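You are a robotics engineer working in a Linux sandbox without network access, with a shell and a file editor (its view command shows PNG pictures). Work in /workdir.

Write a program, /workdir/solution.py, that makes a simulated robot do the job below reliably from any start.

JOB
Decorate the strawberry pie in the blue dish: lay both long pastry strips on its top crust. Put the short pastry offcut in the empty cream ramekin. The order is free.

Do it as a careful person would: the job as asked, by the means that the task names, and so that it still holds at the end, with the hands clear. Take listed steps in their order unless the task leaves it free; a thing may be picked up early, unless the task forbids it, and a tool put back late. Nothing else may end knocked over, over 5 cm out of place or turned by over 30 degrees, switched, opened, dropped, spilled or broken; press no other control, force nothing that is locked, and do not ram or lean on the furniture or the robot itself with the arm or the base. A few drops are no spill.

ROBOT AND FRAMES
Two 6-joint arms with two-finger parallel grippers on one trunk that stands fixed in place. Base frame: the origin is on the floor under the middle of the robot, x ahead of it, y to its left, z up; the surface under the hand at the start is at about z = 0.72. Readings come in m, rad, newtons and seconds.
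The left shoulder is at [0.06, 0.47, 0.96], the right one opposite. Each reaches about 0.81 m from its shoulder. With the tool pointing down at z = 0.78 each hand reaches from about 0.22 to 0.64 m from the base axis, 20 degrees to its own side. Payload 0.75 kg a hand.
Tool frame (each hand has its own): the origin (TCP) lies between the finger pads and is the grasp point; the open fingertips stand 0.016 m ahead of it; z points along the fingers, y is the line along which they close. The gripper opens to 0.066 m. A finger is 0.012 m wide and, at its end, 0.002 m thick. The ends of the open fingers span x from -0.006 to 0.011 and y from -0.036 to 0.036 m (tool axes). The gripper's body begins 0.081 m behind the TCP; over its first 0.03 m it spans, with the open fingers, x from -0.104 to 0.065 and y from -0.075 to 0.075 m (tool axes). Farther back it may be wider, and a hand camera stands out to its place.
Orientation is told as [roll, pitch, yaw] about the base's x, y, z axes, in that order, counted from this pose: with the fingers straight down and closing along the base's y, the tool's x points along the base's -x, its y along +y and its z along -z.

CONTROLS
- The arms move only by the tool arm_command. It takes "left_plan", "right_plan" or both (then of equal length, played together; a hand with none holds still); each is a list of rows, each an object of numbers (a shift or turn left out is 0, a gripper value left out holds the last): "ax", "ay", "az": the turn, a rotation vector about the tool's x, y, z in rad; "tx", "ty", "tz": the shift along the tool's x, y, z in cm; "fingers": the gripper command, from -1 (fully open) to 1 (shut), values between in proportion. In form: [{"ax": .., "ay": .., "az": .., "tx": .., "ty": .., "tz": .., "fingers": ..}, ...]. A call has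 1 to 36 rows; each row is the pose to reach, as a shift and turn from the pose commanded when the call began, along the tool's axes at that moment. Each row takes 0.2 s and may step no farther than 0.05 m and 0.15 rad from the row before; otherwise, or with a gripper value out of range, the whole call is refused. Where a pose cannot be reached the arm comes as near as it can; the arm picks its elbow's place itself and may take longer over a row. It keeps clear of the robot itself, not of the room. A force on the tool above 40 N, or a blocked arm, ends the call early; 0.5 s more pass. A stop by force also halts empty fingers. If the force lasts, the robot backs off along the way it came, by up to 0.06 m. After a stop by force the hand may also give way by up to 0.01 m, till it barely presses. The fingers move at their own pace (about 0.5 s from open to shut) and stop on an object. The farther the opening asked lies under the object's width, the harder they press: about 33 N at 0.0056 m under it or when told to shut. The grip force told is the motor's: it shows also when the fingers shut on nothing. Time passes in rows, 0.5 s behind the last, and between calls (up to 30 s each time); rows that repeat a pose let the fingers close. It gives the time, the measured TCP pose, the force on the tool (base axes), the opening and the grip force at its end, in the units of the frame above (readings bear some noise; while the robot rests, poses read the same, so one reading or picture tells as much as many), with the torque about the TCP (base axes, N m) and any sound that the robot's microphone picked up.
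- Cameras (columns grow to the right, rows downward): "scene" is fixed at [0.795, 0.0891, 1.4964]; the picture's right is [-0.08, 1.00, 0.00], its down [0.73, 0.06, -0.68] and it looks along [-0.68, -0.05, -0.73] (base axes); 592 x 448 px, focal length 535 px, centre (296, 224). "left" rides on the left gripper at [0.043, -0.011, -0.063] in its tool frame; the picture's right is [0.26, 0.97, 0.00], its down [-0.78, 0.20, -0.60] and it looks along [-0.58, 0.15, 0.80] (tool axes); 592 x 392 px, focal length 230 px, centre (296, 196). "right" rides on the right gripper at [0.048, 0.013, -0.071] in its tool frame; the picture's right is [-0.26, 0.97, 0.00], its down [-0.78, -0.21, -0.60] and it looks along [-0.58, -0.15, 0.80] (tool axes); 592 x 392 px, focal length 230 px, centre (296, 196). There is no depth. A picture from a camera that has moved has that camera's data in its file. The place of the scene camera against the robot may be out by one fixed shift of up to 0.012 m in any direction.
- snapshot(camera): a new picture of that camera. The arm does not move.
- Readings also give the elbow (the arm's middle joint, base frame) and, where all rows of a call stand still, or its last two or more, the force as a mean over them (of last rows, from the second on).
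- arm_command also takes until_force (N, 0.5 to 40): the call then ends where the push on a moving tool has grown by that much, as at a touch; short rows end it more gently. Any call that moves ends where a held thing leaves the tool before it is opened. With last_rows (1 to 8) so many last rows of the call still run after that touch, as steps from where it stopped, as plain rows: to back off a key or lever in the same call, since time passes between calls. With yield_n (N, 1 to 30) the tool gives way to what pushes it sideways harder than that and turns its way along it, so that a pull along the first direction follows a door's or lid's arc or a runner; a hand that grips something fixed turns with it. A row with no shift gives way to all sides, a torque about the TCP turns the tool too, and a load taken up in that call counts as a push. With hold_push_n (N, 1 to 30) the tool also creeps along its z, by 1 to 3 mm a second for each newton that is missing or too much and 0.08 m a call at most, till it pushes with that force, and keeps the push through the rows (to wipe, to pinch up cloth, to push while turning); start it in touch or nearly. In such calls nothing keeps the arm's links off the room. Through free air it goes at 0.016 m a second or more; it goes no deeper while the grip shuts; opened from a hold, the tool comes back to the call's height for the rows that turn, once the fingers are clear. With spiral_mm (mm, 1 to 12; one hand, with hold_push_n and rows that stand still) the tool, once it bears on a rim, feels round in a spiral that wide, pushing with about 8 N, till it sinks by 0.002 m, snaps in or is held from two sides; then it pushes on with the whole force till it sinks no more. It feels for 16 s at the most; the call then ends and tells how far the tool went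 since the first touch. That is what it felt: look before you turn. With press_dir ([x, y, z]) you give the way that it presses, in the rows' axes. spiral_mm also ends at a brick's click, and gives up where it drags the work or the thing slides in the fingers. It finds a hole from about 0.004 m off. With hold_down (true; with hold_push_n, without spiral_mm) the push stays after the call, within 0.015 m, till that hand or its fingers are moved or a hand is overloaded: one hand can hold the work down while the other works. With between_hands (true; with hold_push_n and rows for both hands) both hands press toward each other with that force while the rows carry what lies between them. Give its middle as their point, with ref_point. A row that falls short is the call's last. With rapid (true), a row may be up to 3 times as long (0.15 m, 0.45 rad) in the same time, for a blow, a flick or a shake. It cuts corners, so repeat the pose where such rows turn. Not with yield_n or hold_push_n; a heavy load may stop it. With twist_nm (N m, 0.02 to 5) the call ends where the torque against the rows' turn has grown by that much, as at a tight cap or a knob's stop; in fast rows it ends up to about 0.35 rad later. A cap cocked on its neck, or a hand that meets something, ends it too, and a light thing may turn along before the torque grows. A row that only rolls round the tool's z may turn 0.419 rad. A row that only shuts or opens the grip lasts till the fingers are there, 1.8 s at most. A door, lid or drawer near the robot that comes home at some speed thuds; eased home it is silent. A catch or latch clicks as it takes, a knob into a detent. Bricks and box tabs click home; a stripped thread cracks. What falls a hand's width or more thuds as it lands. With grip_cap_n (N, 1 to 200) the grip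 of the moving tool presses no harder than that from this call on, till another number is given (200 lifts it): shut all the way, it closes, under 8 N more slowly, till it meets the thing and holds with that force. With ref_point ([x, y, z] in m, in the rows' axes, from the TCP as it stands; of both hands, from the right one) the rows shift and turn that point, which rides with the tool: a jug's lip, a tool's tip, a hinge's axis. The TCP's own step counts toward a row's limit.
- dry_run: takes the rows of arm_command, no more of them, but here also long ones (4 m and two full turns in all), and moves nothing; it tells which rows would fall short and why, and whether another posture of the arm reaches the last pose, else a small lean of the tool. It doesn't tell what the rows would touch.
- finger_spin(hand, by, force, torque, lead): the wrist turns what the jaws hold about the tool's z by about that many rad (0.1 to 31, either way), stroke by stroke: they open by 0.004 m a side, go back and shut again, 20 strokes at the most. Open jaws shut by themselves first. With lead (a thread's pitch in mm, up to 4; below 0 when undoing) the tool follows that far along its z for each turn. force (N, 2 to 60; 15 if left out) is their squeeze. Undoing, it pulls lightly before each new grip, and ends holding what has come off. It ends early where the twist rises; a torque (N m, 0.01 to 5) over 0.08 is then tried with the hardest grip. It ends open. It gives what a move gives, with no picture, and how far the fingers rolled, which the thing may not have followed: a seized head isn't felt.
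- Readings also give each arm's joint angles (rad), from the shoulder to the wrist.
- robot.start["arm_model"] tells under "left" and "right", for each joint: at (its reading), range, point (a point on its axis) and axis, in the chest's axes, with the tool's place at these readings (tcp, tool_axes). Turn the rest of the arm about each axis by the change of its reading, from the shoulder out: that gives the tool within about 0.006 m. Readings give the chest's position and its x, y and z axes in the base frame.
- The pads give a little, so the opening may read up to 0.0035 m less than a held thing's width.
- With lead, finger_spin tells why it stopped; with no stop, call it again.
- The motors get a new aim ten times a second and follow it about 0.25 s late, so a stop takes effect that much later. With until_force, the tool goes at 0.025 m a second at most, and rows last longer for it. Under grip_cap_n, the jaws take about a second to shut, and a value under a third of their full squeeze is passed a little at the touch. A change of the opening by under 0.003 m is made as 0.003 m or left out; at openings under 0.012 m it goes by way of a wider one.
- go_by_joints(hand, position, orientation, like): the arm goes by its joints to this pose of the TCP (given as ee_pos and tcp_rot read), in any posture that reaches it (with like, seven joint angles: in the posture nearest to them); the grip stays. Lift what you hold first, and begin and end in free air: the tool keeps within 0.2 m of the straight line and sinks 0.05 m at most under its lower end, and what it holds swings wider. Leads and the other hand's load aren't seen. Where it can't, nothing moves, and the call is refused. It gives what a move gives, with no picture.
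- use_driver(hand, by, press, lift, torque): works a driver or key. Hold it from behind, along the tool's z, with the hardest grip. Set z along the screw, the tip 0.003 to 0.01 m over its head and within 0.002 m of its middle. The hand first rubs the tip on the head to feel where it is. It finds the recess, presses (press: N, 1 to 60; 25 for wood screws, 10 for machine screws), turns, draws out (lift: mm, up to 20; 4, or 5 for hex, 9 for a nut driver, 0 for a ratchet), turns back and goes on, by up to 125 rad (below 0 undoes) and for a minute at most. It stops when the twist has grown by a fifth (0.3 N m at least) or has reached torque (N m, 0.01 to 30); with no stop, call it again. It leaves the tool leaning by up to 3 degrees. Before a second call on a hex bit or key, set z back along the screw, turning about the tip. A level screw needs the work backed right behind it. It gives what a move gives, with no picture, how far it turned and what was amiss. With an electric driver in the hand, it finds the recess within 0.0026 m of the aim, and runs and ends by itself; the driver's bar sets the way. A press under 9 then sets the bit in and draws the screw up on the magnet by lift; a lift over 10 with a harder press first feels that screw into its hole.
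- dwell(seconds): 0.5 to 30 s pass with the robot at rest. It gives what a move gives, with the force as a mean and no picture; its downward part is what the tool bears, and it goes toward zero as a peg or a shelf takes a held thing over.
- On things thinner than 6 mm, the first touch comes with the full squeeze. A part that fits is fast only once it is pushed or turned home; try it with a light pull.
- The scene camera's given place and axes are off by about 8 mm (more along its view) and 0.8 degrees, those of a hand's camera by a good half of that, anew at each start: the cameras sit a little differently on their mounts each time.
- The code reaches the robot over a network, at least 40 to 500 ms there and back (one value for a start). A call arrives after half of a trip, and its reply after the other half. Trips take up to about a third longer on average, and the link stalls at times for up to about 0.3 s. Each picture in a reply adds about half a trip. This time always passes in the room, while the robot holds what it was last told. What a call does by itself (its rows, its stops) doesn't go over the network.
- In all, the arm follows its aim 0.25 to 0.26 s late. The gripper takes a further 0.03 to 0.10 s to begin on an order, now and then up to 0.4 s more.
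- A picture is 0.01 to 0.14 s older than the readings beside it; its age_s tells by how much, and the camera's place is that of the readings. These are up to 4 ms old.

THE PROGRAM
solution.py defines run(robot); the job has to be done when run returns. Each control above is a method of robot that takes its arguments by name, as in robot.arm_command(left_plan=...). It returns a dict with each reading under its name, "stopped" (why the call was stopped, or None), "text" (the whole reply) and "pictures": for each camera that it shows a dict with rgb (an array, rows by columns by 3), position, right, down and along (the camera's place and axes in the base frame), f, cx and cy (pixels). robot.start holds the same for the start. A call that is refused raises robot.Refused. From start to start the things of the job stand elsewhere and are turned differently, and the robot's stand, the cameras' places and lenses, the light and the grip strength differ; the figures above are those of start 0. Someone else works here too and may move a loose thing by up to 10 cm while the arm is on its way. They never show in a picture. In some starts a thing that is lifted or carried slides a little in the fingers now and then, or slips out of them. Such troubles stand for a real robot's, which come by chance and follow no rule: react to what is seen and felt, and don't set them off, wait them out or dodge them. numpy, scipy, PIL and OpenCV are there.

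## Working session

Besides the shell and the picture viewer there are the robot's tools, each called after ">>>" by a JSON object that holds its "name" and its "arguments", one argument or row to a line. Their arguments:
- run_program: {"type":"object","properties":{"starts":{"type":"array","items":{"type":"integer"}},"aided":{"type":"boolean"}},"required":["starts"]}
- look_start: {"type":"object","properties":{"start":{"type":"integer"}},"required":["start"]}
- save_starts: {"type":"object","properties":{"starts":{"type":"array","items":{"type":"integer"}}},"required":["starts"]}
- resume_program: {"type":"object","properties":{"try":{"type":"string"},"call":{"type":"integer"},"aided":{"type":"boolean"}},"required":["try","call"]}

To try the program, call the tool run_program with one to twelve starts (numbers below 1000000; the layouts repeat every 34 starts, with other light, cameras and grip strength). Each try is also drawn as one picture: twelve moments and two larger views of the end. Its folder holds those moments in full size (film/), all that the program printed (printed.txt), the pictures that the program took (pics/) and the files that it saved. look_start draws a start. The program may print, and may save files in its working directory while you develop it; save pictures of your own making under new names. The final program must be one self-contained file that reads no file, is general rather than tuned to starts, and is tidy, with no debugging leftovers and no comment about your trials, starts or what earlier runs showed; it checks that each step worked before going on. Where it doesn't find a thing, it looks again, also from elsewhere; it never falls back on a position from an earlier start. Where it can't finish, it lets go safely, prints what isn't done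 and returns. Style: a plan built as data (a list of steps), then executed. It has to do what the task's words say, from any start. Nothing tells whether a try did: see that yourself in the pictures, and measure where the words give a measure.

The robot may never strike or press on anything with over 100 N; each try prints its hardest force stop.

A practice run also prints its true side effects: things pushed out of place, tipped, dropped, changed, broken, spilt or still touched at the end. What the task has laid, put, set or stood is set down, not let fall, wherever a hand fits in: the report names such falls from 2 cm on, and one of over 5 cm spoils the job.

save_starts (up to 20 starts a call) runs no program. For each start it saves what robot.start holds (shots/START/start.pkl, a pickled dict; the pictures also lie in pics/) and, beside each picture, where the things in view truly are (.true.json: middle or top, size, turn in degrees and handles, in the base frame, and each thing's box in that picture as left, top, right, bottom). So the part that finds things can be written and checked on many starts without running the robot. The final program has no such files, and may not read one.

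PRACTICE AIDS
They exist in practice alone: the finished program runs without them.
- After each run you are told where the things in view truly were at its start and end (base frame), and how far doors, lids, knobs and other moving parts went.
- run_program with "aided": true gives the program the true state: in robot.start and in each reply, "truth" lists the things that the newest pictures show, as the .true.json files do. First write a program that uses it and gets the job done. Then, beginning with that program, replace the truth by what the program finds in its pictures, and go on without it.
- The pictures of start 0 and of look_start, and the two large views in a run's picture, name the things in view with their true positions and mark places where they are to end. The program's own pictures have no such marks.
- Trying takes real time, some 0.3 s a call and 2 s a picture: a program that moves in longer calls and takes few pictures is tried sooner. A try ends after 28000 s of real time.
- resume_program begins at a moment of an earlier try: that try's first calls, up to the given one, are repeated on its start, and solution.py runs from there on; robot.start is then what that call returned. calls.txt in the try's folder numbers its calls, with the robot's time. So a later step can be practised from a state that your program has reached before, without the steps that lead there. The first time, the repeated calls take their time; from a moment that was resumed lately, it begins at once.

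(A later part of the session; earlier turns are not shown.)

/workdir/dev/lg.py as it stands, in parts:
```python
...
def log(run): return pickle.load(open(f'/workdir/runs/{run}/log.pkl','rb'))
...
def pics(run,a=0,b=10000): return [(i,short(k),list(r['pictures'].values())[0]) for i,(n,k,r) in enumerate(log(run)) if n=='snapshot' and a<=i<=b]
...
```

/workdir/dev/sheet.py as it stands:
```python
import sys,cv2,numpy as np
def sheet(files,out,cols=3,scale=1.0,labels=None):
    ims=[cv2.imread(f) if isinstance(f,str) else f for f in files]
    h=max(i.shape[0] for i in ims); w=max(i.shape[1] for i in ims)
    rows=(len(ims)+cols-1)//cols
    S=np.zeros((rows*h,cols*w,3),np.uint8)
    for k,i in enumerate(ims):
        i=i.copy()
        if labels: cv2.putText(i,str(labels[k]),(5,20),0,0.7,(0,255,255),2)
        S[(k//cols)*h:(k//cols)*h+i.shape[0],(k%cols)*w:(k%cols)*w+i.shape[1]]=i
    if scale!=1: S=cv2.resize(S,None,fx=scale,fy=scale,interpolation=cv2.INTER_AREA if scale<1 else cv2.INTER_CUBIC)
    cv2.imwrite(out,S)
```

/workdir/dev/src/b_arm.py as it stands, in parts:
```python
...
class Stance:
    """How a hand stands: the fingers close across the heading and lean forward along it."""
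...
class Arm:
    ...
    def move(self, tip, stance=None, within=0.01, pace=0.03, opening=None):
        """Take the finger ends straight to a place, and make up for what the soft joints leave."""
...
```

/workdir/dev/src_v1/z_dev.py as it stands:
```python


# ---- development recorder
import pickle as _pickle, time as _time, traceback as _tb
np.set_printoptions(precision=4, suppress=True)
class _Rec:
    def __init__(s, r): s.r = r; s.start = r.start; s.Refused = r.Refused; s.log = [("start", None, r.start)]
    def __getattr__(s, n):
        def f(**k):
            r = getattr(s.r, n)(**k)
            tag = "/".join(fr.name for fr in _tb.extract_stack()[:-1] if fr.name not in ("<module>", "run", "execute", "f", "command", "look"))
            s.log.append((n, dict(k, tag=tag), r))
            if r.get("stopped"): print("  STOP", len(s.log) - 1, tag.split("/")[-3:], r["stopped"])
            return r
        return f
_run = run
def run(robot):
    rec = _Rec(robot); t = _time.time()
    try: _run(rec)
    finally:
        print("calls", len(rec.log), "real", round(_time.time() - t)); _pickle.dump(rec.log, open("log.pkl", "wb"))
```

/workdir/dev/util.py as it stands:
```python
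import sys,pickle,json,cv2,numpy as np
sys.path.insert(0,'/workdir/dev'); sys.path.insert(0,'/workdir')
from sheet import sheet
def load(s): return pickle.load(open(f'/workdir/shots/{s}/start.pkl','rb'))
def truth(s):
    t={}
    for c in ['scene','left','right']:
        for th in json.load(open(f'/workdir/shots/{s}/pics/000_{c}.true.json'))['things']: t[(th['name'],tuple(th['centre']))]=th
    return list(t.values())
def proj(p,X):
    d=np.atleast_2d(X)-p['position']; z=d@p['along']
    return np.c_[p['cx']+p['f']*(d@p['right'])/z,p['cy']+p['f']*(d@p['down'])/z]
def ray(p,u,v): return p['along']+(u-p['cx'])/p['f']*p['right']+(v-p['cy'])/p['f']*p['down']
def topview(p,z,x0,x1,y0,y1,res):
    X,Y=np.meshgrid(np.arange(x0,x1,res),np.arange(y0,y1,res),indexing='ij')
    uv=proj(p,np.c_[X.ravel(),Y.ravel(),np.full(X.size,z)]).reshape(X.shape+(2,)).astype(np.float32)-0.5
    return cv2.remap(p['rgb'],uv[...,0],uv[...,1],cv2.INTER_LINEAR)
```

View /workdir/dev/view/a.png

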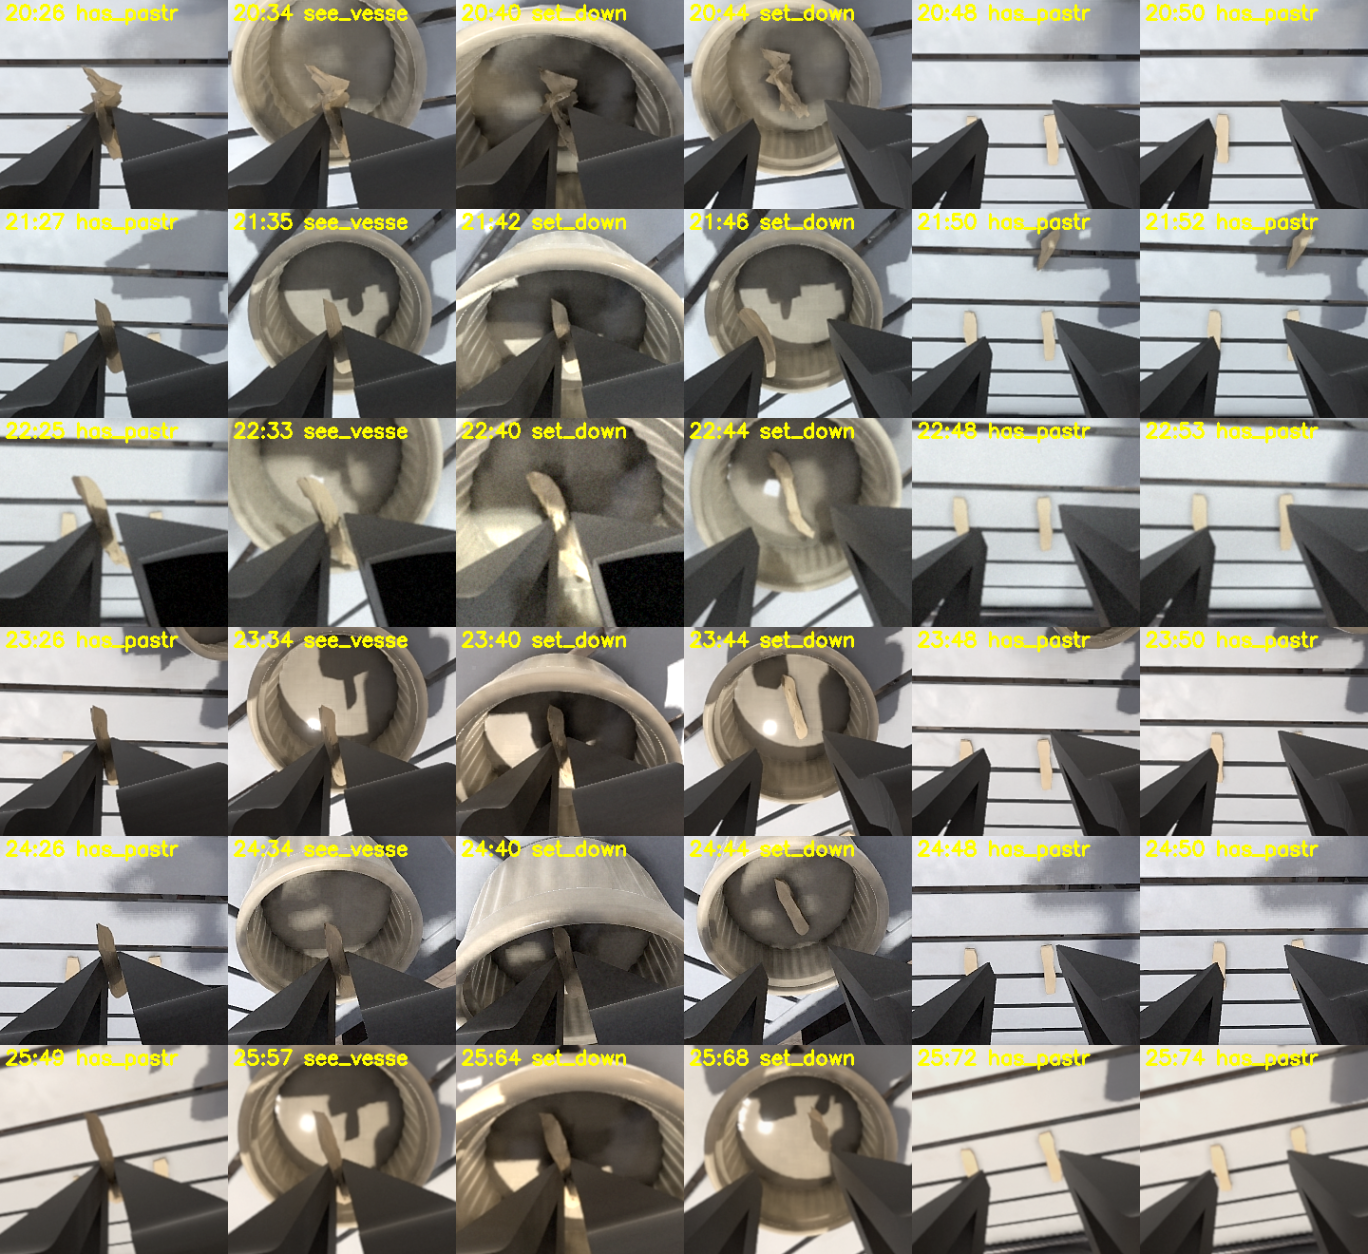

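```bash
cd /workdir; python3 - <<'E'
import sys,glob; sys.path.insert(0,'dev')
from lg import *
ims=[];L=[]
for s,n in ((20,16),(23,16),(24,24)):
    run=f'016_start{s}'; P=[x for x,(n_,k,r) in zip(pics(run),[g for g in log(run) if g[0]=='snapshot']) if k['camera']=='left']
    P=[x for x in P if 'hover_over_piece' not in x[1] and 'survey' not in x[1]][:n]
    for i,t,p in P:
        im=p['rgb'][50:250,196:396,::-1].astype(float); im=np.clip(im*230/np.percentile(im,97),0,255); im=(255*(im/255)**0.8).astype(np.uint8); ims.append(im); L.append(f'{s}:{i} {t.split("/")[-1][:7]}')
    while len(ims)%8: ims.append(np.zeros_like(ims[-1])); L.append('')
sheet(ims,'dev/view/a.png',8,0.9,L)
E
```

```text
(no output)
```

View /workdir/dev/view/a.png

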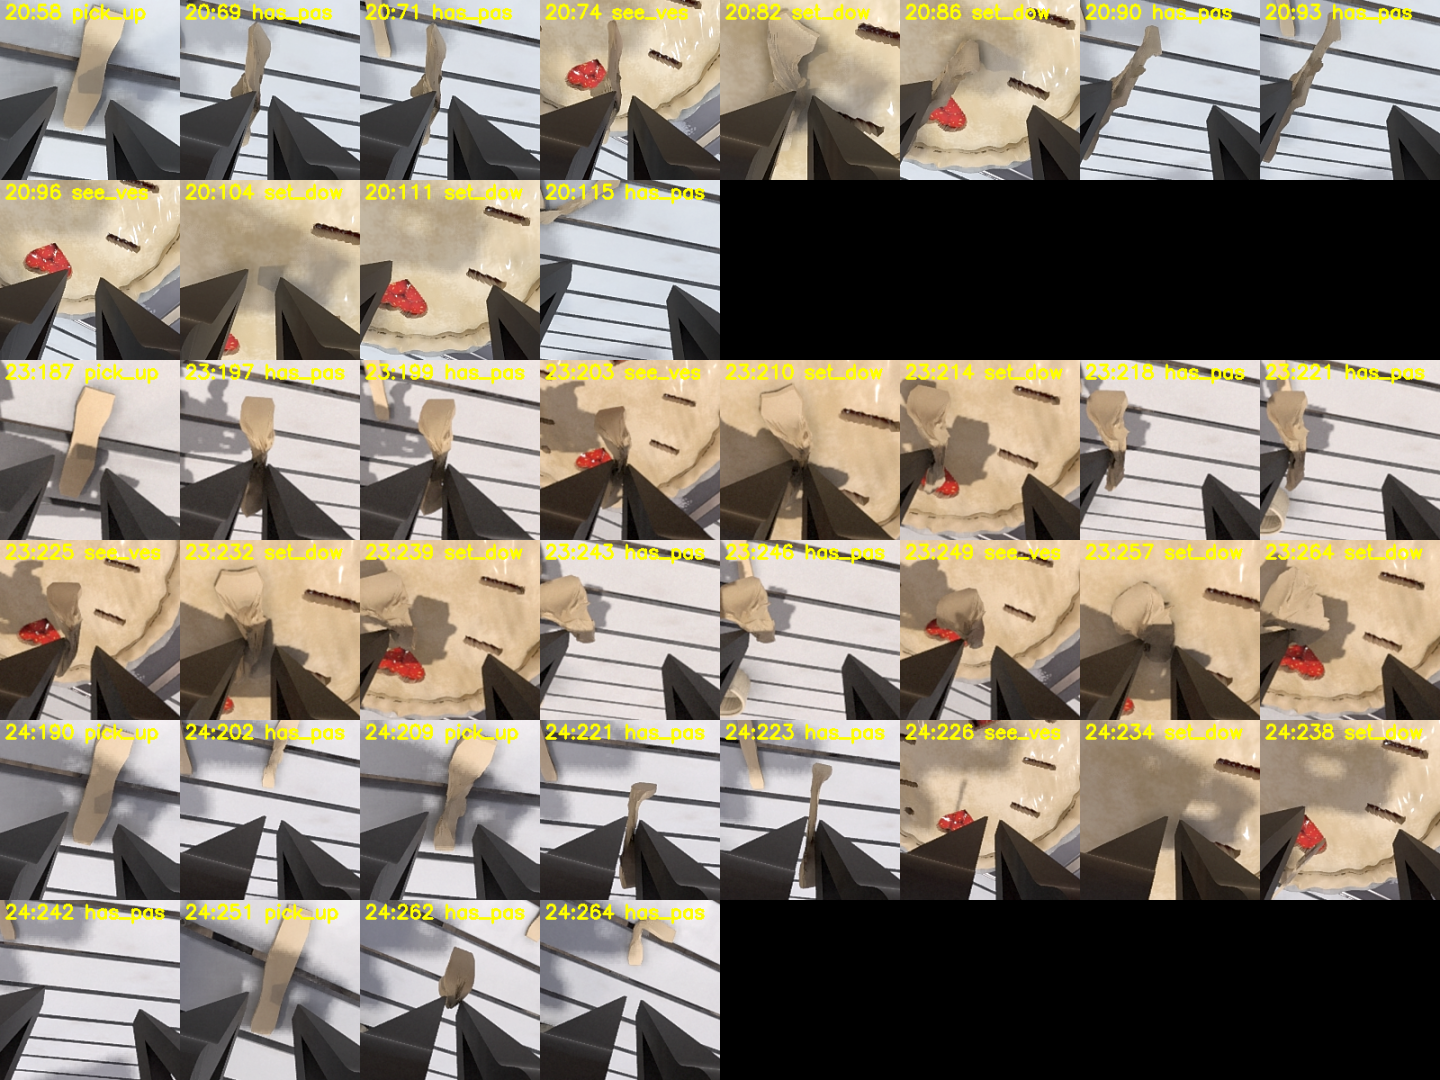

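```bash
cd /workdir; cat > dev/mine.py <<'E'
import sys,glob,pickle,numpy as np,os
from scipy.spatial.transform import Rotation as Ro
def events(run):
    G=pickle.load(open(f'/workdir/runs/{run}/log.pkl','rb')); out=[]
    for h in ('left','right'):
        last=G[0][2]; T=[]; ev=None
        for i,(n,k,r) in enumerate(G):
            if n in('snapshot','start'):
                t=[t for t in r.get('truth',[]) if t['name'] in('pastry strip','pastry offcut')]
                if t and (n=='start' or k['camera']==h): T=t
                if ev and n=='snapshot' and k['camera']==h and 'truth' in r:
                    p=np.array(last[h+'_ee_pos']); floor=0.775 if ev['kind']=='s' and ev.get('zrel',0)>0.77 else 0.725
                    near=[x for x in t if x['name'][7]==ev['kind'] and np.linalg.norm(np.array(x['centre'][:2])-p[:2])<0.06 and x['top_z']>p[2]-0.03]
                    if 'trel' not in ev:
                        if p[2]>0.79:
                            if near: ev['held']=last['time']-ev['t']
                            elif 'lost' not in ev: ev['lost']=last['time']-ev['t']
                    elif p[2]-ev['zrel']>0.025 and 'stuck' not in ev: ev['stuck']=bool(near)
                continue
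            if h+'_ee_pos' not in r: continue
            w0,w=last[h+'_gripper_width'],r[h+'_gripper_width']; p=np.array(r[h+'_ee_pos'])
            if w0>0.0125 and w<0.0125 and p[2]<0.746 and T and (ev is None or 'trel' in ev or 'lost' in ev):
                t=min(T,key=lambda t:np.linalg.norm(np.array(t['centre'][:2])-p[:2]))
                if np.linalg.norm(np.array(t['centre'][:2])-p[:2])<0.04:
                    c=np.array(t['corners']); R=Ro.from_euler('xyz',r[h+'_tcp_rot']).as_matrix()@np.diag([-1,1,-1.])
                    fresh=t['top_z']<0.7245
                    name='o' if 'offcut' in t['name'] else 'A' if np.linalg.norm(c-np.roll(c,1,0),axis=1).max()>0.068 else 'B'
                    ev=dict(run=run,i=i,h=h[0],kind=t['name'][7],name=name if fresh else name+'2',t=r['time'],w=w,lean=np.degrees(np.arcsin(R[2,0])),roll=np.degrees(np.arcsin(R[2,1])),F=r[h+'_grasp_force'],rows=len(k[h+'_plan']),cap=k.get('grip_cap_n'),ask=(1-k[h+'_plan'][-1].get('fingers',0))*33)
                    out.append(ev)
            elif ev and 'trel' not in ev:
                if p[2]<0.746 and w<0.0125 and r['time']-ev['t']<5 and 'held' not in ev: ev['w']=min(ev['w'],w) if abs(w-ev['w'])>0.0015 else ev['w']
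                if w>ev['w']+0.003: ev['trel']=r['time']; ev['zrel']=p[2]; ev['wrel']=w
            elif ev and 'stuck' not in ev and p[2]-ev['zrel']<0.005: ev['wrel']=max(w,ev['wrel'])
            last=r
    return out
if __name__=='__main__':
    E=[]
    for d in sorted(glob.glob('/workdir/runs/0*')):
        run=os.path.basename(d)
        if int(run[:3])>=int(sys.argv[1]) and os.path.exists(d+'/log.pkl'): E+=events(run)
    pickle.dump(E,open('/tmp/E.pkl','wb'))
    for name in sorted({e['name'] for e in E}):
        print('==',name)
        print(' ; '.join(f"{e['run'][1:3]}_{e['run'][9:]} w{e['w']*1000:.1f} l{e['lean']:.0f}{'s' if e['rows']>4 else ''}{'c' if e['cap'] else ''} "+(f"LOST{e['lost']:.0f}" if 'lost' in e else f"r{e.get('wrel',0)*1000:.0f}"+{True:' STUCK',False:'',None:'?'}[e.get('stuck')]) for e in sorted(E,key=lambda e:e['w']) if e['name']==name))
    print(np.percentile([e['F'] for e in E],[0,25,50,75,100]))
E
python3 dev/mine.py 7
```

```text
== A
07_1 w4.0 l-22 r20 STUCK ; 13_1 w4.0 l-3 r66 ; 07_0 w4.4 l-21 r20 STUCK ; 07_8 w4.6 l-0 r20 ; 12_5 w4.9 l-5s r11 STUCK ; 07_13 w5.1 l-28 r20 ; 07_1 w5.3 l-6 r20 ; 13_2 w5.4 l-1 r66 ; 11_8 w5.6 l-3 r21 ; 13_1 w5.6 l-10 r66 ; 08_2 w5.8 l-7 r24 ; 11_2 w5.8 l-1 r22 ; 13_2 w5.8 l-5 r66 ; 13_3 w5.8 l-9 r66 ; 11_6 w5.9 l-14 r22 ; 12_0 w5.9 l-8s r11 STUCK ; 12_9 w5.9 l-11 r11 STUCK ; 13_9 w5.9 l-10 r66 ; 16_23 w5.9 l-4s r50 ; 13_7 w6.0 l-9 r66 ; 13_7 w6.0 l-1 r66 ; 16_22 w6.0 l-2s LOST11 ; 10_2 w6.1 l-1 r22 ; 11_0 w6.1 l-8 r22 ; 11_2 w6.1 l-5 r22 STUCK ; 11_3 w6.1 l-9 r22 ; 11_3 w6.1 l-3 LOST4 ; 12_11 w6.1 l-6 r22 ; 12_2 w6.1 l-5 r22 STUCK ; 12_3 w6.1 l-9s r11 STUCK ; 13_11 w6.1 l-6 LOST9 ; 13_11 w6.1 l-1 r66 STUCK ; 13_9 w6.2 l-2 r66 ; 16_25 w6.2 l-1s r50 ; 11_1 w6.3 l-10 r22 ; 11_1 w6.3 l-3 r22 ; 12_1 w6.3 l-10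 r10 STUCK ; 13_0 w6.3 l-8 r66 ; 13_0 w6.3 l-2 r66 ; 09_3 w6.5 l-13 r24 ; 11_0 w6.5 l-2 LOST4 ; 11_5 w6.5 l-3 LOST4 ; 12_2 w6.5 l-0s r10 ; 13_3 w6.5 l-4 r66 ; 13_5 w6.5 l-5 r66 STUCK ; 16_21 w6.5 l-10s r50 ; 16_21 w6.5 l-3s r50 ; 08_1 w6.6 l-25 r24 ; 16_23 w6.6 l-10s r50 STUCK ; 10_0 w6.7 l-2 r21 ; 11_4 w6.7 l-15 LOST4 ; 11_5 w6.7 l-5 r22 STUCK ; 13_5 w6.7 l-4 r66 ; 16_25 w6.7 l-0s r50 STUCK ; 08_3 w6.8 l-9 r24 ; 09_2 w6.8 l-1 r24 ; 09_3 w6.8 l-3 r24 ; 08_1 w6.9 l-9 r24 ; 09_0 w6.9 l-9 r24 ; 09_0 w6.9 l1 r24 ; 09_1 w6.9 l-3 r24 ; 10_1 w6.9 l-3 r22 ; 12_7 w7.0 l-8s r11 STUCK ; 16_24 w7.0 l-2s LOST5 ; 08_0 w7.1 l-4 r24 ; 09_2 w7.1 l-8 r24 STUCK ; 10_3 w7.2 l-3 r22 ; 08_0 w7.3 l-21 r24 ; 09_1 w7.3 l-16 r24 STUCK ; 10_1 w7.3 l-10 LOST17 ; 08_2 w7.5 l-17 LOST10 ; 12_11 w7.5 l-1s r22 ; 16_22 w7.7 l-2s LOST11 ; 16_20 w7.8 l-10s r50 STUCK ; 08_3 w7.9 l-25 r24 ; 12_1 w7.9 l-3 LOST8 ; 12_3 w7.9 l-4 LOST7 ; 12_5 w7.9 l-3 r12 ; 12_9 w8.1 l-3s r13 ; 10_0 w8.4 l-9 r22 ; 16_24 w8.4 l-9s LOST4 ; 10_3 w8.6 l-9 LOST5 ; 10_2 w8.8 l-5 LOST5 ; 12_7 w8.8 l-1s LOST6
== A2
16_24 w6.0 l-9s LOST9
== B
07_13 w3.6 l-34 LOST10 ; 07_8 w4.2 l-1 r20 STUCK ; 11_6 w5.9 l-21 LOST5 ; 11_4 w6.1 l-21 r22 ; 11_8 w6.6 l1 r22 STUCK
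== o
07_13 w3.7 l-43 r20 STUCK ; 07_8 w3.8 l-1 r20 ; 07_0 w4.0 l-5 r20 ; 07_1 w4.0 l-3 r20 STUCK ; 14_14 w4.2 l4s r32 ; 08_3 w4.3 l-4 r24 STUCK ; 12_11 w4.3 l-4 r22 ; 14_11 w4.3 l-3sc r32 ; 15_1 w4.3 l-3s r11 ; 15_14 w4.4 l4s r10 ; 14_15 w4.5 l1s r32 ; 14_5 w4.5 l3sc r32 STUCK ; 15_11 w4.6 l-3s LOST9 ; 14_12 w4.7 l1s r32 STUCK ; 14_16 w4.7 l-8s r32 STUCK ; 15_5 w4.7 l4s r11 ; 08_1 w5.0 l-3 r24 ; 09_3 w5.0 l-2 LOST8 ; 12_3 w5.0 l-2s r10 STUCK ; 12_9 w5.0 l1s r22 ; 13_5 w5.0 l5 LOST4 ; 14_7 w5.0 l-2s r32 ; 15_7 w5.0 l-1s r10 ; 12_2 w5.1 l-5s r21 ; 15_15 w5.1 l1s r10 STUCK ; 14_9 w5.3 l1s r32 ; 15_9 w5.3 l1s LOST4 ; 08_2 w5.4 l-3 r24 ; 13_3 w5.4 l-1 LOST10 ; 15_0 w5.5 l-5s r11 STUCK ; 15_12 w5.5 l0s r10 STUCK ; 12_1 w5.6 l-2s r22 ; 13_9 w5.6 l1 LOST4 ; 12_7 w5.7 l-1 r22 ; 09_2 w5.8 l-3 r24 ; 14_3 w5.8 l-1s r32 ; 15_2 w5.8 l-4s LOST5 ; 12_5 w5.9 l4s r66? ; 13_0 w5.9 l-5 r30 ; 13_1 w5.9 l-2 r32 ; 16_23 w5.9 l2s r32 ; 13_7 w6.0 l-2 r0? ; 09_0 w6.1 l-3 r24 ; 12_0 w6.1 l-5 LOST7 ; 13_11 w6.1 l-3 LOST3 ; 14_2 w6.1 l-5sc r32 ; 15_19 w6.1 l-4s LOST4 ; 16_21 w6.2 l1s r32 STUCK ; 08_0 w6.3 l-6 r24 STUCK ; 09_1 w6.3 l1 r24 STUCK ; 13_2 w6.5 l-4 r32 STUCK ; 16_24 w6.7 l-3s r32 ; 16_20 w6.9 l-2s r32 ; 16_25 w7.0 l-11s LOST3 ; 10_0 w7.1 l-5 r22 ; 16_22 w7.7 l-6s r32 ; 10_3 w7.9 l-1 r22 ; 10_1 w8.3 l-3 LOST5 ; 15_3 w8.3 l-2s r19? ; 10_2 w8.8 l-6 r22
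== o2
16_25 w5.4 l-8s r32 STUCK ; 16_21 w6.5 l-3s r32
[0.  0.  0.1 0.4 4.3]
```

```bash
cd /workdir; cat > dev/src/w1.py <<'E'


class Bare(Arm):
    def __init__(s, robot, hand):
        s.robot, s.hand, s.reading, s.error, s.mount, s.load = robot, hand, robot.start, np.eye(3), np.zeros(3), None
        a = s.read_axes; s.stance = Stance(np.arctan2(-a[0, 1], a[1, 1]), 0.0)
def run(robot):
    r = robot.arm_command(left_plan=[dict(tx=0.0)]); robot.start = r
    L, R = Bare(robot, "left"), Bare(robot, "right")
    L.move(np.array([0.38, 0.07, 0.93]), Stance(-np.pi / 2, 0.45), pace=0.04)
    R.move(np.array([0.38, -0.10, 0.93]), Stance(np.pi / 2, 0.9), pace=0.045, opening=0.066)
    R.move(np.array([0.37, 0.02, 0.885]), Stance(np.pi / 2, 1.0), pace=0.02)
    robot.snapshot(camera="right"); print(L.tip, R.tip)
    for st in (Stance(-0.8, 0.2), Stance(0.0, 0.0), Stance(-2.3, 0.2), Stance(-3.1, 0.0)):
        R.move(np.array([0.37, -0.02, 0.885]), pace=0.03)
        try: L.move(np.array([0.38, 0.08, 0.93]), st, pace=0.04)
        except Setback as e: print(e)
        robot.snapshot(camera="right"); print(L.tip, R.tip)
    robot.snapshot(camera="left")
E
cat > dev/bench.sh <<'E'
#!/bin/bash
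cd /workdir/dev/src; cat a_see.py b_arm.py c_job.py $(for f in "$@"; do echo $f.py; done) z_dev.py > /workdir/solution.py; python3 -m py_compile /workdir/solution.py; rm -rf /workdir/__pycache__; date
E
dev/bench.sh w1; sed -n 216,222p runs/016_start23/calls.txt | cut -c1-150
```

```text
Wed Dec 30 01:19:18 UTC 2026
216 215.4 s arm_command
217 216.2 s arm_command
218 216.3 s snapshot
219 217.1 s arm_command
220 217.9 s arm_command
221 218.0 s snapshot
222 219.2 s arm_command
```

>>> {"name": "resume_program", "arguments": {
  "try": "runs/016_start23",
  "call": 217,
  "aided": true
}}

```text
start 23: the program ran to its end; ended at 237 s after 18 calls; force stops 0; side effects: strip is still touched; picture: runs/017_start23/film.png
truly, at the start (base frame, m): pastry offcut middle [0.379, -0.07, 0.722]; ramekin middle [0.325, -0.147, 0.743], turned 121.0 degrees; pastry strip middle [0.349, 0.028, 0.722]; strawberry pie middle [0.372, 0.337, 0.753]; pastry strip middle [0.449, 0.035, 0.722]; pie dish middle [0.372, 0.334, 0.751], turned 0.0 degrees; baking sheet middle [0.39, 0.33, 0.729], turned 0.0 degrees
truly, at the end (base frame, m): pastry offcut middle [0.305, -0.183, 0.731]; ramekin middle [0.309, -0.182, 0.743], turned 124.0 degrees; pastry strip middle [0.349, 0.028, 0.722]; strawberry pie middle [0.372, 0.337, 0.753]; pastry strip middle [0.389, 0.11, 0.913]; pie dish middle [0.372, 0.334, 0.751], turned 0.0 degrees; baking sheet middle [0.39, 0.33, 0.729], turned 0.0 degrees; glass measuring jug middle [0.8, -0.05, 0.779], turned -90.0 degrees
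[0.3783 0.0704 0.9307] [0.3691 0.0215 0.8848]
[0.3803 0.0807 0.9309] [ 0.3697 -0.0208  0.8861]
[0.3783 0.0781 0.9298] [ 0.3697 -0.0208  0.8861]
[0.3804 0.0802 0.9294] [ 0.3697 -0.0208  0.8861]
[0.3823 0.0784 0.9291] [ 0.3697 -0.0208  0.8861]
calls 19 real 45
```

```bash
cd /workdir; python3 - <<'E'
import sys; sys.path.insert(0,'dev')
from lg import *
from util import proj
ims=[];L=[]
for i,(n,k,r) in enumerate(log('017_start23')):
    if n!='snapshot': continue
    p=list(r['pictures'].values())[0]; t=[t for t in r['truth'] if t['name']=='pastry strip' and t['centre'][2]>0.8]
    if not t: continue
    u,v=proj({k:np.array(x) if k!='rgb' else x for k,x in p.items()},np.array(t[0]['centre']))[0].astype(int)
    im=cv2.copyMakeBorder(p['rgb'],100,100,100,100,0)[v+20:v+160,u+25:u+175,::-1].astype(float); im=(255*(im/255)**0.6).astype(np.uint8)
    ims.append(cv2.resize(im,None,fx=3,fy=3,interpolation=cv2.INTER_CUBIC)); L.append(str(i))
print({k:v for k,v in t[0].items()})
sheet(ims,'dev/view/a.png',3,1,L)
E
```

```text
{'name': 'pastry strip', 'centre': [0.389, 0.11, 0.913], 'corners': [[0.402, 0.106, 0.928], [0.393, 0.125, 0.898], [0.361, 0.102, 0.92], [0.364, 0.1, 0.917]], 'top_z': 0.941}
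```

View /workdir/dev/view/a.png

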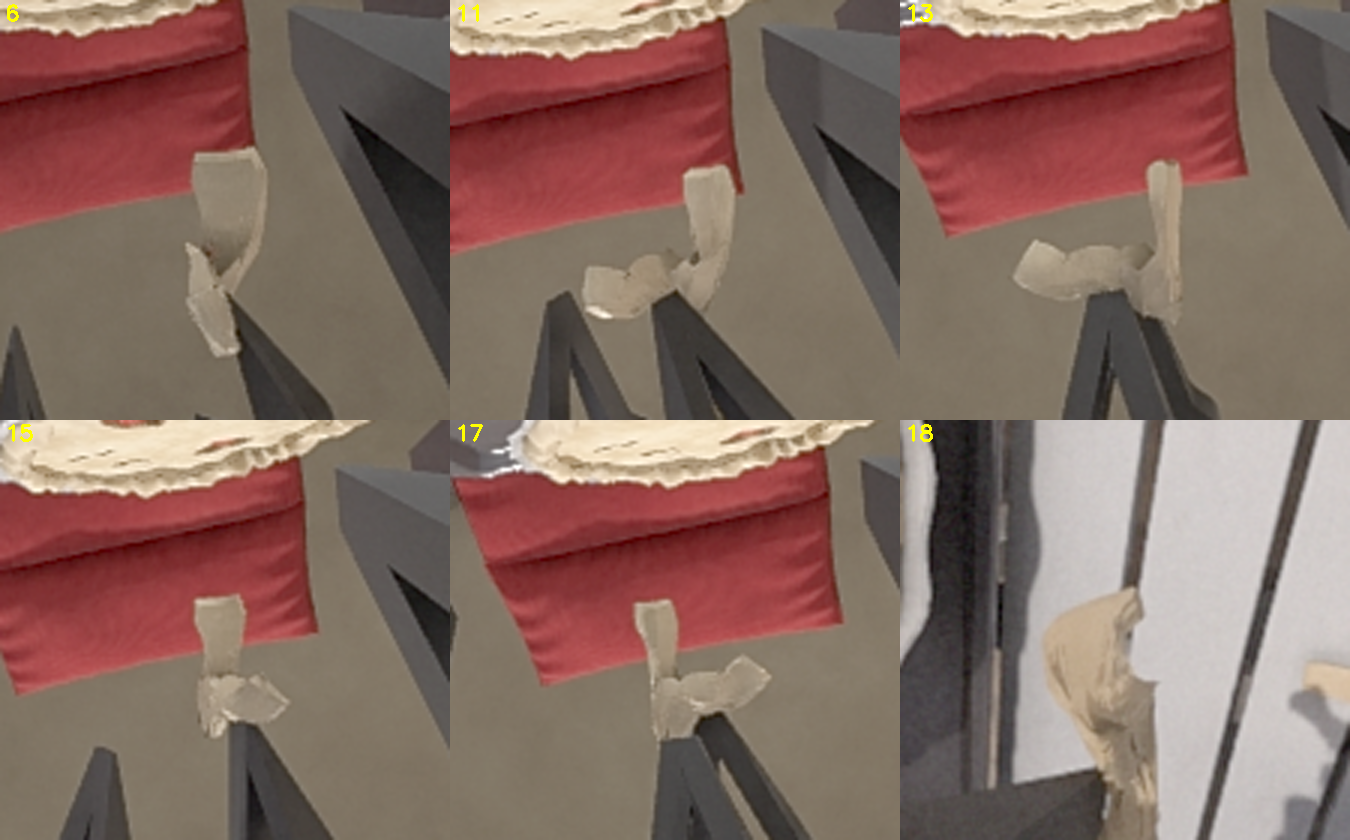

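```bash
cd /workdir; for d in runs/00[3-6]*; do echo == $d; cut -c1-170 $d/printed.txt | head -24; done | head -120
```

```text
== runs/003_start0
over t 3.1 [0.3502, 0.0316, 0.9031] [0.003, 0.002, -1.424] F [-11.7, 17.8, -1.1] T [0.12, 0.05, -0.04] w 0.0659 0.1 None []
time: 3.1
left_ee_pos: [0.3502, 0.0316, 0.9031]
left_tcp_rot: [0.003, 0.002, -1.424]
left_wrist_force: [-11.7, 17.8, -1.1]
left_ft_torque: [0.12, 0.05, -0.04]
left_gripper_width: 0.0659
left_grasp_force: 0.1
left_joint angles: [0.988, 0.663, 0.0, 1.098, -0.005, 1.382, -0.436]
left_elbow: [0.1869, 0.2771, 1.1601]
right_ee_pos: [0.2743, -0.0946, 1.0754]
right_tcp_rot: [-0.012, 0.009, -0.002]
right_wrist_force: [-3.6, -4.5, -3.9]
right_ft_torque: [0.2, -0.22, -0.06]
right_gripper_width: 0.0659
right_grasp_force: 0.1
right_joint angles: [1.051, 0.272, 0.0, 1.155, 0.002, 1.728, 1.052]
right_elbow: [0.1291, -0.3501, 1.2331]
left joints allow a turn about the tool's z of: [2.618, -3.491]
chest position: [-0.0, -0.0001, 0.96]
chest axes: [[1.0, 0.0, 0.0], [0.0, 1.0, 0.0], [0.0, 0.0, 1.0]]
{'stopped': <class 'NoneType'>, 'text': <class 'str'>, 'time': <class 'float'>, 'left_ee_pos': <class 'list'>, 'left_tcp_rot': <class 'list'>, 'left_wrist_force': <class 
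taken dict_keys(['stopped', 'text', 'taken', 'truth', 'pictures'])
{'stopped': None, 'text': 'every row is in reach', 'every row is in reach': '', 'truth': [{'name': 'pastry offcut', 'centre': [0.379, -0.07, 0.722], 'corners': [[0.384, -
== runs/004_start2
still    t   1.5 [0.3297 0.1285 1.012 ] lag [-0.1  0.   0.2] [ 0.4  0.5 -0.2] F [-4.0, 6.9, -4.1] w 0.066 0.0 
over     t   4.8 [0.3473 0.0313 0.8632] lag [-1.7  3.3  3.2] [0.8 0.3 0.4] F [-10.3, 17.0, 1.2] w 0.066 0.0 
dwell    t   6.8 [0.3476 0.0308 0.8629] lag [-1.4  2.8  2.9] [0.7 0.3 0.3] F [-9.6, 14.0, 0.5] w 0.066 0.1 
dwell    t  10.8 [0.3477 0.0299 0.8628] lag [-1.3  1.9  2.8] [0.6 0.2 0.2] F [-7.0, 10.0, 2.3] w 0.066 0.0 
still    t  12.5 [0.3484 0.0289 0.863 ] lag [-0.6  0.9  3. ] [ 0.5  0.2 -0. ] F [-11.2, 16.9, -0.5] w 0.066 0.0 
still    t  15.7 [0.3485 0.0284 0.8632] lag [-0.5  0.4  3.2] [ 0.4  0.1 -0. ] F [-8.7, 13.1, 0.6] w 0.066 0.1 
up       t  17.0 [0.3463 0.0316 0.8796] lag [ -2.7   3.6 -20.4] [ 2.4  1.4 -0.1] F [-0.1, 1.1, -8.9] w 0.066 0.2 
dwell    t  19.9 [0.3466 0.0312 0.8815] lag [ -2.4   3.2 -18.5] [ 2.2  1.3 -0.1] F [1.6, -1.4, -7.3] w 0.066 0.1 
still    t  21.7 [0.3466 0.0307 0.8822] lag [ -2.4   2.7 -17.8] [ 2.1  1.2 -0.1] F [1.7, -3.1, -6.4] w 0.066 0.1 
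still    t  24.8 [0.3468 0.0306 0.8837] lag [ -2.2   2.6 -16.3] [ 2.   1.2 -0.1] F [2.8, -5.3, -5.5] w 0.066 0.1 
w0.066   t  26.6 [0.347  0.0304 0.8844] lag [ -2.    2.4 -15.6] [ 2.   1.2 -0.1] F [3.8, -5.7, -5.3] w 0.066 0.1 
w0.050   t  29.7 [0.3469 0.0303 0.885 ] lag [ -2.1   2.3 -15. ] [ 1.9  1.1 -0.1] F [8.0, -12.9, -2.4] w 0.05 0.1 
w0.030   t  32.9 [0.3467 0.0304 0.885 ] lag [ -2.3   2.4 -15. ] [ 1.8  1.1 -0.1] F [13.3, -20.4, -0.7] w 0.0309 0.0 
w0.012   t  36.3 [0.3469 0.0302 0.886 ] lag [ -2.1   2.2 -14. ] [ 1.7  0.9 -0.1] F [3.4, -5.4, -2.7] w 0.0133 0.1 
w0.000   t  38.9 [0.3467 0.0306 0.887 ] lag [ -2.3   2.6 -13. ] [ 1.8  1.1 -0.1] F [5.8, -8.9, -2.7] w 0.0003 0.1 
z76      t  42.1 [0.349  0.026  0.7663] lag [ 0.  -2.   6.3] [-0.1 -0.1 -0.1] F [1.7, -3.1, 4.3] w 0.0333 0.0 
x+3      t  43.6 [0.3496 0.0278 0.7636] lag [-2.4 -0.2  3.6] [ 0.2  0.1 -0.1] F [-7.0, 9.6, 4.0] w 0.0333 0.2 
x-3      t  45.1 [0.349  0.0283 0.7627] lag [0.  0.3 2.7] [ 0.3  0.2 -0.1] F [3.0, -1.4, 3.0] w 0.0333 0.0 
y+3      t  46.6 [0.3473 0.0313 0.7588] lag [-1.7  0.3 -1.2] [ 0.6  0.4 -0.1] F [5.1, -8.9, 0.8] w 0.0333 0.0 
y-3      t  48.2 [0.3479 0.0301 0.7597] lag [-1.1  2.1 -0.3] [ 0.5  0.3 -0.1] F [-8.9, 14.3, 1.3] w 0.0333 0.1 
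dn       t  49.3 [0.3478 0.0305 0.7526] lag [-1.2  2.5  4.6] [ 0.6  0.4 -0.1] F [-8.7, 12.9, 4.8] w 0.0333 0.1 
dn0      t  50.4 [0.3477 0.0301 0.7502] lag [-1.3  2.1  4.2] [ 0.5  0.3 -0.1] F [-7.1, 11.5, 6.8] w 0.0333 0.0 
dn1      t  51.5 [0.3481 0.0293 0.7496] lag [-0.9  1.3  5.6] [ 0.2  0.1 -0.1] F [-3.5, 5.8, 5.3] w 0.0333 0.1 
dn2      t  52.6 [0.3478 0.0297 0.7465] lag [-1.2  1.7  4.5] [ 0.4  0.3 -0.1] F [-5.1, 7.9, 5.3] w 0.0333 0.0 
== runs/005_start1
WIDTH 0.009
over     t   3.1 [0.3482 0.033  0.8604] lag [-0.8  5.   0.4] [0.9 0.5 0.1] F [-11.1, 19.1, 0.5] w 0.033 0.0 
z75      t   5.0 [0.3507 0.0287 0.755 ] lag [1.7 0.7 5. ] [ 0.1 -0.1 -0.1] F [3.3, -4.6, 5.4] w 0.033 0.0 
corr     t   6.0 [0.3494 0.0281 0.7474] lag [2.1 0.8 5.4] [ 0.1 -0.1 -0.2] F [2.9, -3.5, 5.8] w 0.033 0.1 
dn0      t   7.1 [0.3485 0.0289 0.7451] lag [1.2 1.6 5.1] [ 0.1 -0.1 -0.3] F [3.1, -5.3, 4.0] w 0.033 0.1 
dn1      t   8.1 [0.3477 0.0297 0.7413] lag [0.4 2.4 3.3] [ 0.4  0.2 -0.3] F [-2.6, 3.9, 4.9] w 0.033 0.1 
dn2      t   9.2 [0.3476 0.0297 0.7394] lag [0.3 2.4 3.4] [ 0.3  0.1 -0.3] F [-1.1, 3.4, 4.7] w 0.033 0.1 
dn3      t  10.2 [0.3474 0.0299 0.7371] lag [0.1 2.6 3.1] [ 0.4  0.2 -0.3] F [-2.8, 4.3, 5.0] w 0.033 0.0 
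dn4      t  11.3 [0.3475 0.0298 0.7367] lag [0.2 2.5 4.7] [ 0.3  0.  -0.3] F [-1.3, 3.0, 7.6] w 0.033 0.1 
dn5      t  12.4 [0.3475 0.0298 0.7366] lag [0.2 2.5 6.6] [ 0.3  0.  -0.3] F [-4.8, 7.7, 11.4] w 0.033 0.1 
   truth [0.349, 0.028, 0.722] [[0.36, -0.004, 0.721], [0.35, 0.066, 0.721], [0.34, 0.066, 0.722], [0.348, -0.006, 0.723]] 0.724
20       t  14.4 [0.3444 0.0289 0.7365] lag [-2.9  1.6  6.5] [ 0.5  0.2 -0.6] F [-0.9, 0.8, 13.6] w 0.0208 2.4 
shut     t  16.1 [0.3432 0.0282 0.7363] lag [-4.1  0.9  6.3] [ 0.6  0.2 -0.6] F [-2.2, 2.5, -0.4] w 0.0096 0.1 stopped in row 1 (left hand): the held thing left the tool;
   truth [0.346, 0.027, 0.722] [[0.36, -0.003, 0.721], [0.348, 0.066, 0.722], [0.34, 0.067, 0.722], [0.349, -0.008, 0.723]] 0.726
lift     t  19.3 [0.3398 0.0322 0.7661] lag [-7.5  4.9 -8.9] [ 1.9  1.2 -0.4] F [4.8, -5.2, -8.6] w 0.0096 0.1 
   truth [0.345, 0.029, 0.722] [[0.358, -0.005, 0.722], [0.35, 0.068, 0.722], [0.341, 0.069, 0.721], [0.349, -0.007, 0.721]] 0.728
lift     t  22.3 [0.3403 0.0312 0.8396] lag [ -7.    3.9 -10.4] [ 2.2  1.5 -0.5] F [-1.5, 2.9, -8.2] w 0.0096 0.1 
   truth [0.345, 0.029, 0.722] [[0.358, -0.005, 0.722], [0.35, 0.068, 0.722], [0.341, 0.069, 0.721], [0.349, -0.007, 0.721]] 0.728
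pie      t  26.9 [0.3501 0.3337 0.8552] lag [-1.9 -3.3  5.2] [ 0.2  1.4 -0.6] F [12.7, -6.6, -2.4] w 0.0096 0.1 
   truth [0.345, 0.029, 0.722] [[0.358, -0.005, 0.722], [0.35, 0.068, 0.722], [0.341, 0.069, 0.721], [0.349, -0.007, 0.721]] 0.728
pie      t  30.4 [0.3531 0.3327 0.8158] lag [ 1.1 -4.3 15.8] [-0.5 -0.1 -0.5] F [2.1, -1.0, 6.1] w 0.0096 0.1 
   truth [0.345, 0.029, 0.722] [[0.358, -0.005, 0.722], [0.35, 0.068, 0.722], [0.341, 0.069, 0.721], [0.349, -0.007, 0.721]] 0.728
pie      t  33.2 [0.3526 0.3329 0.7955] lag [ 0.6 -4.1 15.3] [-0.4  0.1 -0.5] F [1.1, 0.1, 6.6] w 0.0096 0.0 
   truth [0.345, 0.029, 0.722] [[0.358, -0.005, 0.722], [0.35, 0.068, 0.722], [0.341, 0.069, 0.721], [0.349, -0.007, 0.721]] 0.728
== runs/005_start3
WIDTH 0.008
over     t   3.1 [0.3503 0.0327 0.8592] lag [ 1.3  4.7 -0.8] [0.7 0.2 0.5] F [-12.6, 19.3, -1.1] w 0.0331 0.1 
z75      t   4.9 [0.352  0.0295 0.7533] lag [3.  1.5 3.3] [0.5 0.2 0.1] F [0.6, 0.1, 5.2] w 0.0331 0.0 
corr     t   5.9 [0.3497 0.0276 0.747 ] lag [3.7 1.1 5. ] [0.3 0.  0. ] F [3.6, -4.0, 5.3] w 0.0331 0.1 
dn0      t   6.8 [0.3494 0.0277 0.7448] lag [3.4 1.2 4.8] [0.3 0.  0. ] F [3.5, -5.2, 5.0] w 0.0331 0.0 
dn1      t   7.8 [0.3486 0.0282 0.7416] lag [2.6 1.7 3.6] [0.5 0.1 0.1] F [0.4, 0.2, 4.8] w 0.0331 0.2 
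dn2      t   8.8 [0.3479 0.0287 0.7383] lag [1.9 2.2 2.3] [0.7 0.2 0.1] F [-0.9, 3.8, 4.6] w 0.0331 0.1 
dn3      t   9.8 [0.348  0.0281 0.7375] lag [2.  1.6 3.5] [0.5 0.1 0.1] F [1.0, -3.0, 4.9] w 0.0331 0.0 
dn4      t  10.8 [0.3479 0.0284 0.7361] lag [1.9 1.9 4.1] [0.6 0.2 0.1] F [-2.8, 6.3, 8.4] w 0.0331 0.1 
dn5      t  11.8 [0.348  0.0284 0.7361] lag [2.  1.9 6.1] [0.5 0.2 0.1] F [-4.0, 6.5, 10.9] w 0.0331 0.2 
   truth [0.349, 0.028, 0.722] [[0.36, -0.004, 0.721], [0.35, 0.066, 0.721], [0.34, 0.066, 0.722], [0.348, -0.006, 0.723]] 0.724
20       t  13.6 [0.3461 0.0277 0.7362] lag [0.1 1.2 6.2] [ 0.6  0.3 -0.2] F [-0.8, 1.4, 12.7] w 0.022 5.5 
shut     t  15.2 [0.3463 0.027  0.7361] lag [0.3 0.5 6.1] [ 0.3  0.1 -0.2] F [-4.7, 6.7, 0.3] w 0.009 0.1 stopped in row 3 (left hand): the held thing left the tool; the 
   truth [0.347, 0.027, 0.722] [[0.361, -0.004, 0.721], [0.348, 0.067, 0.722], [0.341, 0.067, 0.722], [0.349, -0.008, 0.723]] 0.727
lift     t  18.2 [0.3442 0.031  0.7667] lag [-1.8  4.5 -8.3] [ 1.2  0.8 -0.3] F [6.7, -10.0, -7.5] w 0.0072 0.1 
   truth [0.347, 0.028, 0.723] [[0.361, -0.004, 0.721], [0.349, 0.067, 0.722], [0.34, 0.067, 0.721], [0.349, -0.008, 0.723]] 0.729
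lift     t  21.1 [0.3437 0.0317 0.8391] lag [ -2.3   5.2 -10.9] [ 1.8  1.1 -0.2] F [-0.4, 2.1, -9.8] w 0.0072 0.0 
   truth [0.347, 0.028, 0.723] [[0.361, -0.004, 0.721], [0.349, 0.067, 0.722], [0.34, 0.067, 0.721], [0.349, -0.008, 0.723]] 0.729
pie      t  25.5 [0.3537 0.3336 0.8544] lag [ 1.7 -3.4  4.4] [-0.1  0.9 -0.5] F [12.8, -8.2, -3.6] w 0.0072 0.1 
   truth [0.347, 0.028, 0.723] [[0.361, -0.004, 0.721], [0.349, 0.067, 0.722], [0.34, 0.067, 0.721], [0.349, -0.008, 0.723]] 0.729
pie      t  28.7 [0.3551 0.3334 0.8142] lag [ 3.1 -3.6 14.2] [-0.7 -0.6 -0.4] F [2.8, -1.9, 6.7] w 0.0072 0.1 
   truth [0.347, 0.028, 0.723] [[0.361, -0.004, 0.721], [0.349, 0.067, 0.722], [0.34, 0.067, 0.721], [0.349, -0.008, 0.723]] 0.729
pie      t  31.3 [0.3558 0.3334 0.7955] lag [ 3.8 -3.6 13.7] [-0.7 -0.6 -0.4] F [2.9, -1.5, 6.7] w 0.0072 0.0 
   truth [0.347, 0.028, 0.723] [[0.361, -0.004, 0.721], [0.349, 0.067, 0.722], [0.34, 0.067, 0.721], [0.349, -0.008, 0.723]] 0.729
== runs/006_start0
pick_up: offcut, right hand
  seen Piece(xy=array([ 0.3756, -0.0636]), angle=np.float64(1.8910488379344232), length=np.float64(0.03611747005308045), area=np.float64(0.00040620999999999995), clear=np
  seen Piece(xy=array([ 0.376 , -0.0623]), angle=np.float64(1.8532720589462892), length=np.float64(0.03704448521857993), area=np.float64(0.00041845999999999995), clear=np
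  touch [ 0.3762 -0.0617  0.7228] [ 0.376  -0.0623]
  held 1.0 0.004
lay_in_goal: offcut, right hand
  vessel [ 0.2517 -0.2573] Stance(heading=np.float64(0.5235987755982987), lean=np.float64(-0.2617993877991494), strain=np.float64(1.6585024061356854)) False
  vessel [ 0.2572 -0.311 ] Stance(heading=np.float64(2.220446049250313e-16), lean=np.float64(-0.20943951023931956), strain=np.float64(0.667432725015225)) False
  down [ 0.2553 -0.3132  0.7313] [ 0.2572 -0.311 ] False
pick_up: strip, left hand
  seen Piece(xy=array([0.4502, 0.0326]), angle=np.float64(1.4800735913755605), length=np.float64(0.07237713805128208), area=np.float64(0.0011274899999999999), clear=np.Tr
  seen Piece(xy=array([0.4507, 0.0337]), angle=np.float64(1.4773756501405322), length=np.float64(0.0723110526930075), area=np.float64(0.00110103), clear=np.True_) Stance(
  touch [0.4492 0.0109 0.7219] [0.4487 0.0117]
  held 0.8888888888888888 0.0061
lay_in_goal: strip, left hand
  vessel [0.3732 0.335 ] Stance(heading=np.float64(-1.2217304763960293), lean=np.float64(0.0), strain=np.float64(0.23854394256371203)) False
  vessel [0.3725 0.3378] Stance(heading=np.float64(-0.8726646259971645), lean=np.float64(0.0), strain=np.float64(0.10836256934925048)) False
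  down [0.4034 0.3318 0.7803] [0.4021 0.3336] False
pick_up: strip, left hand
```

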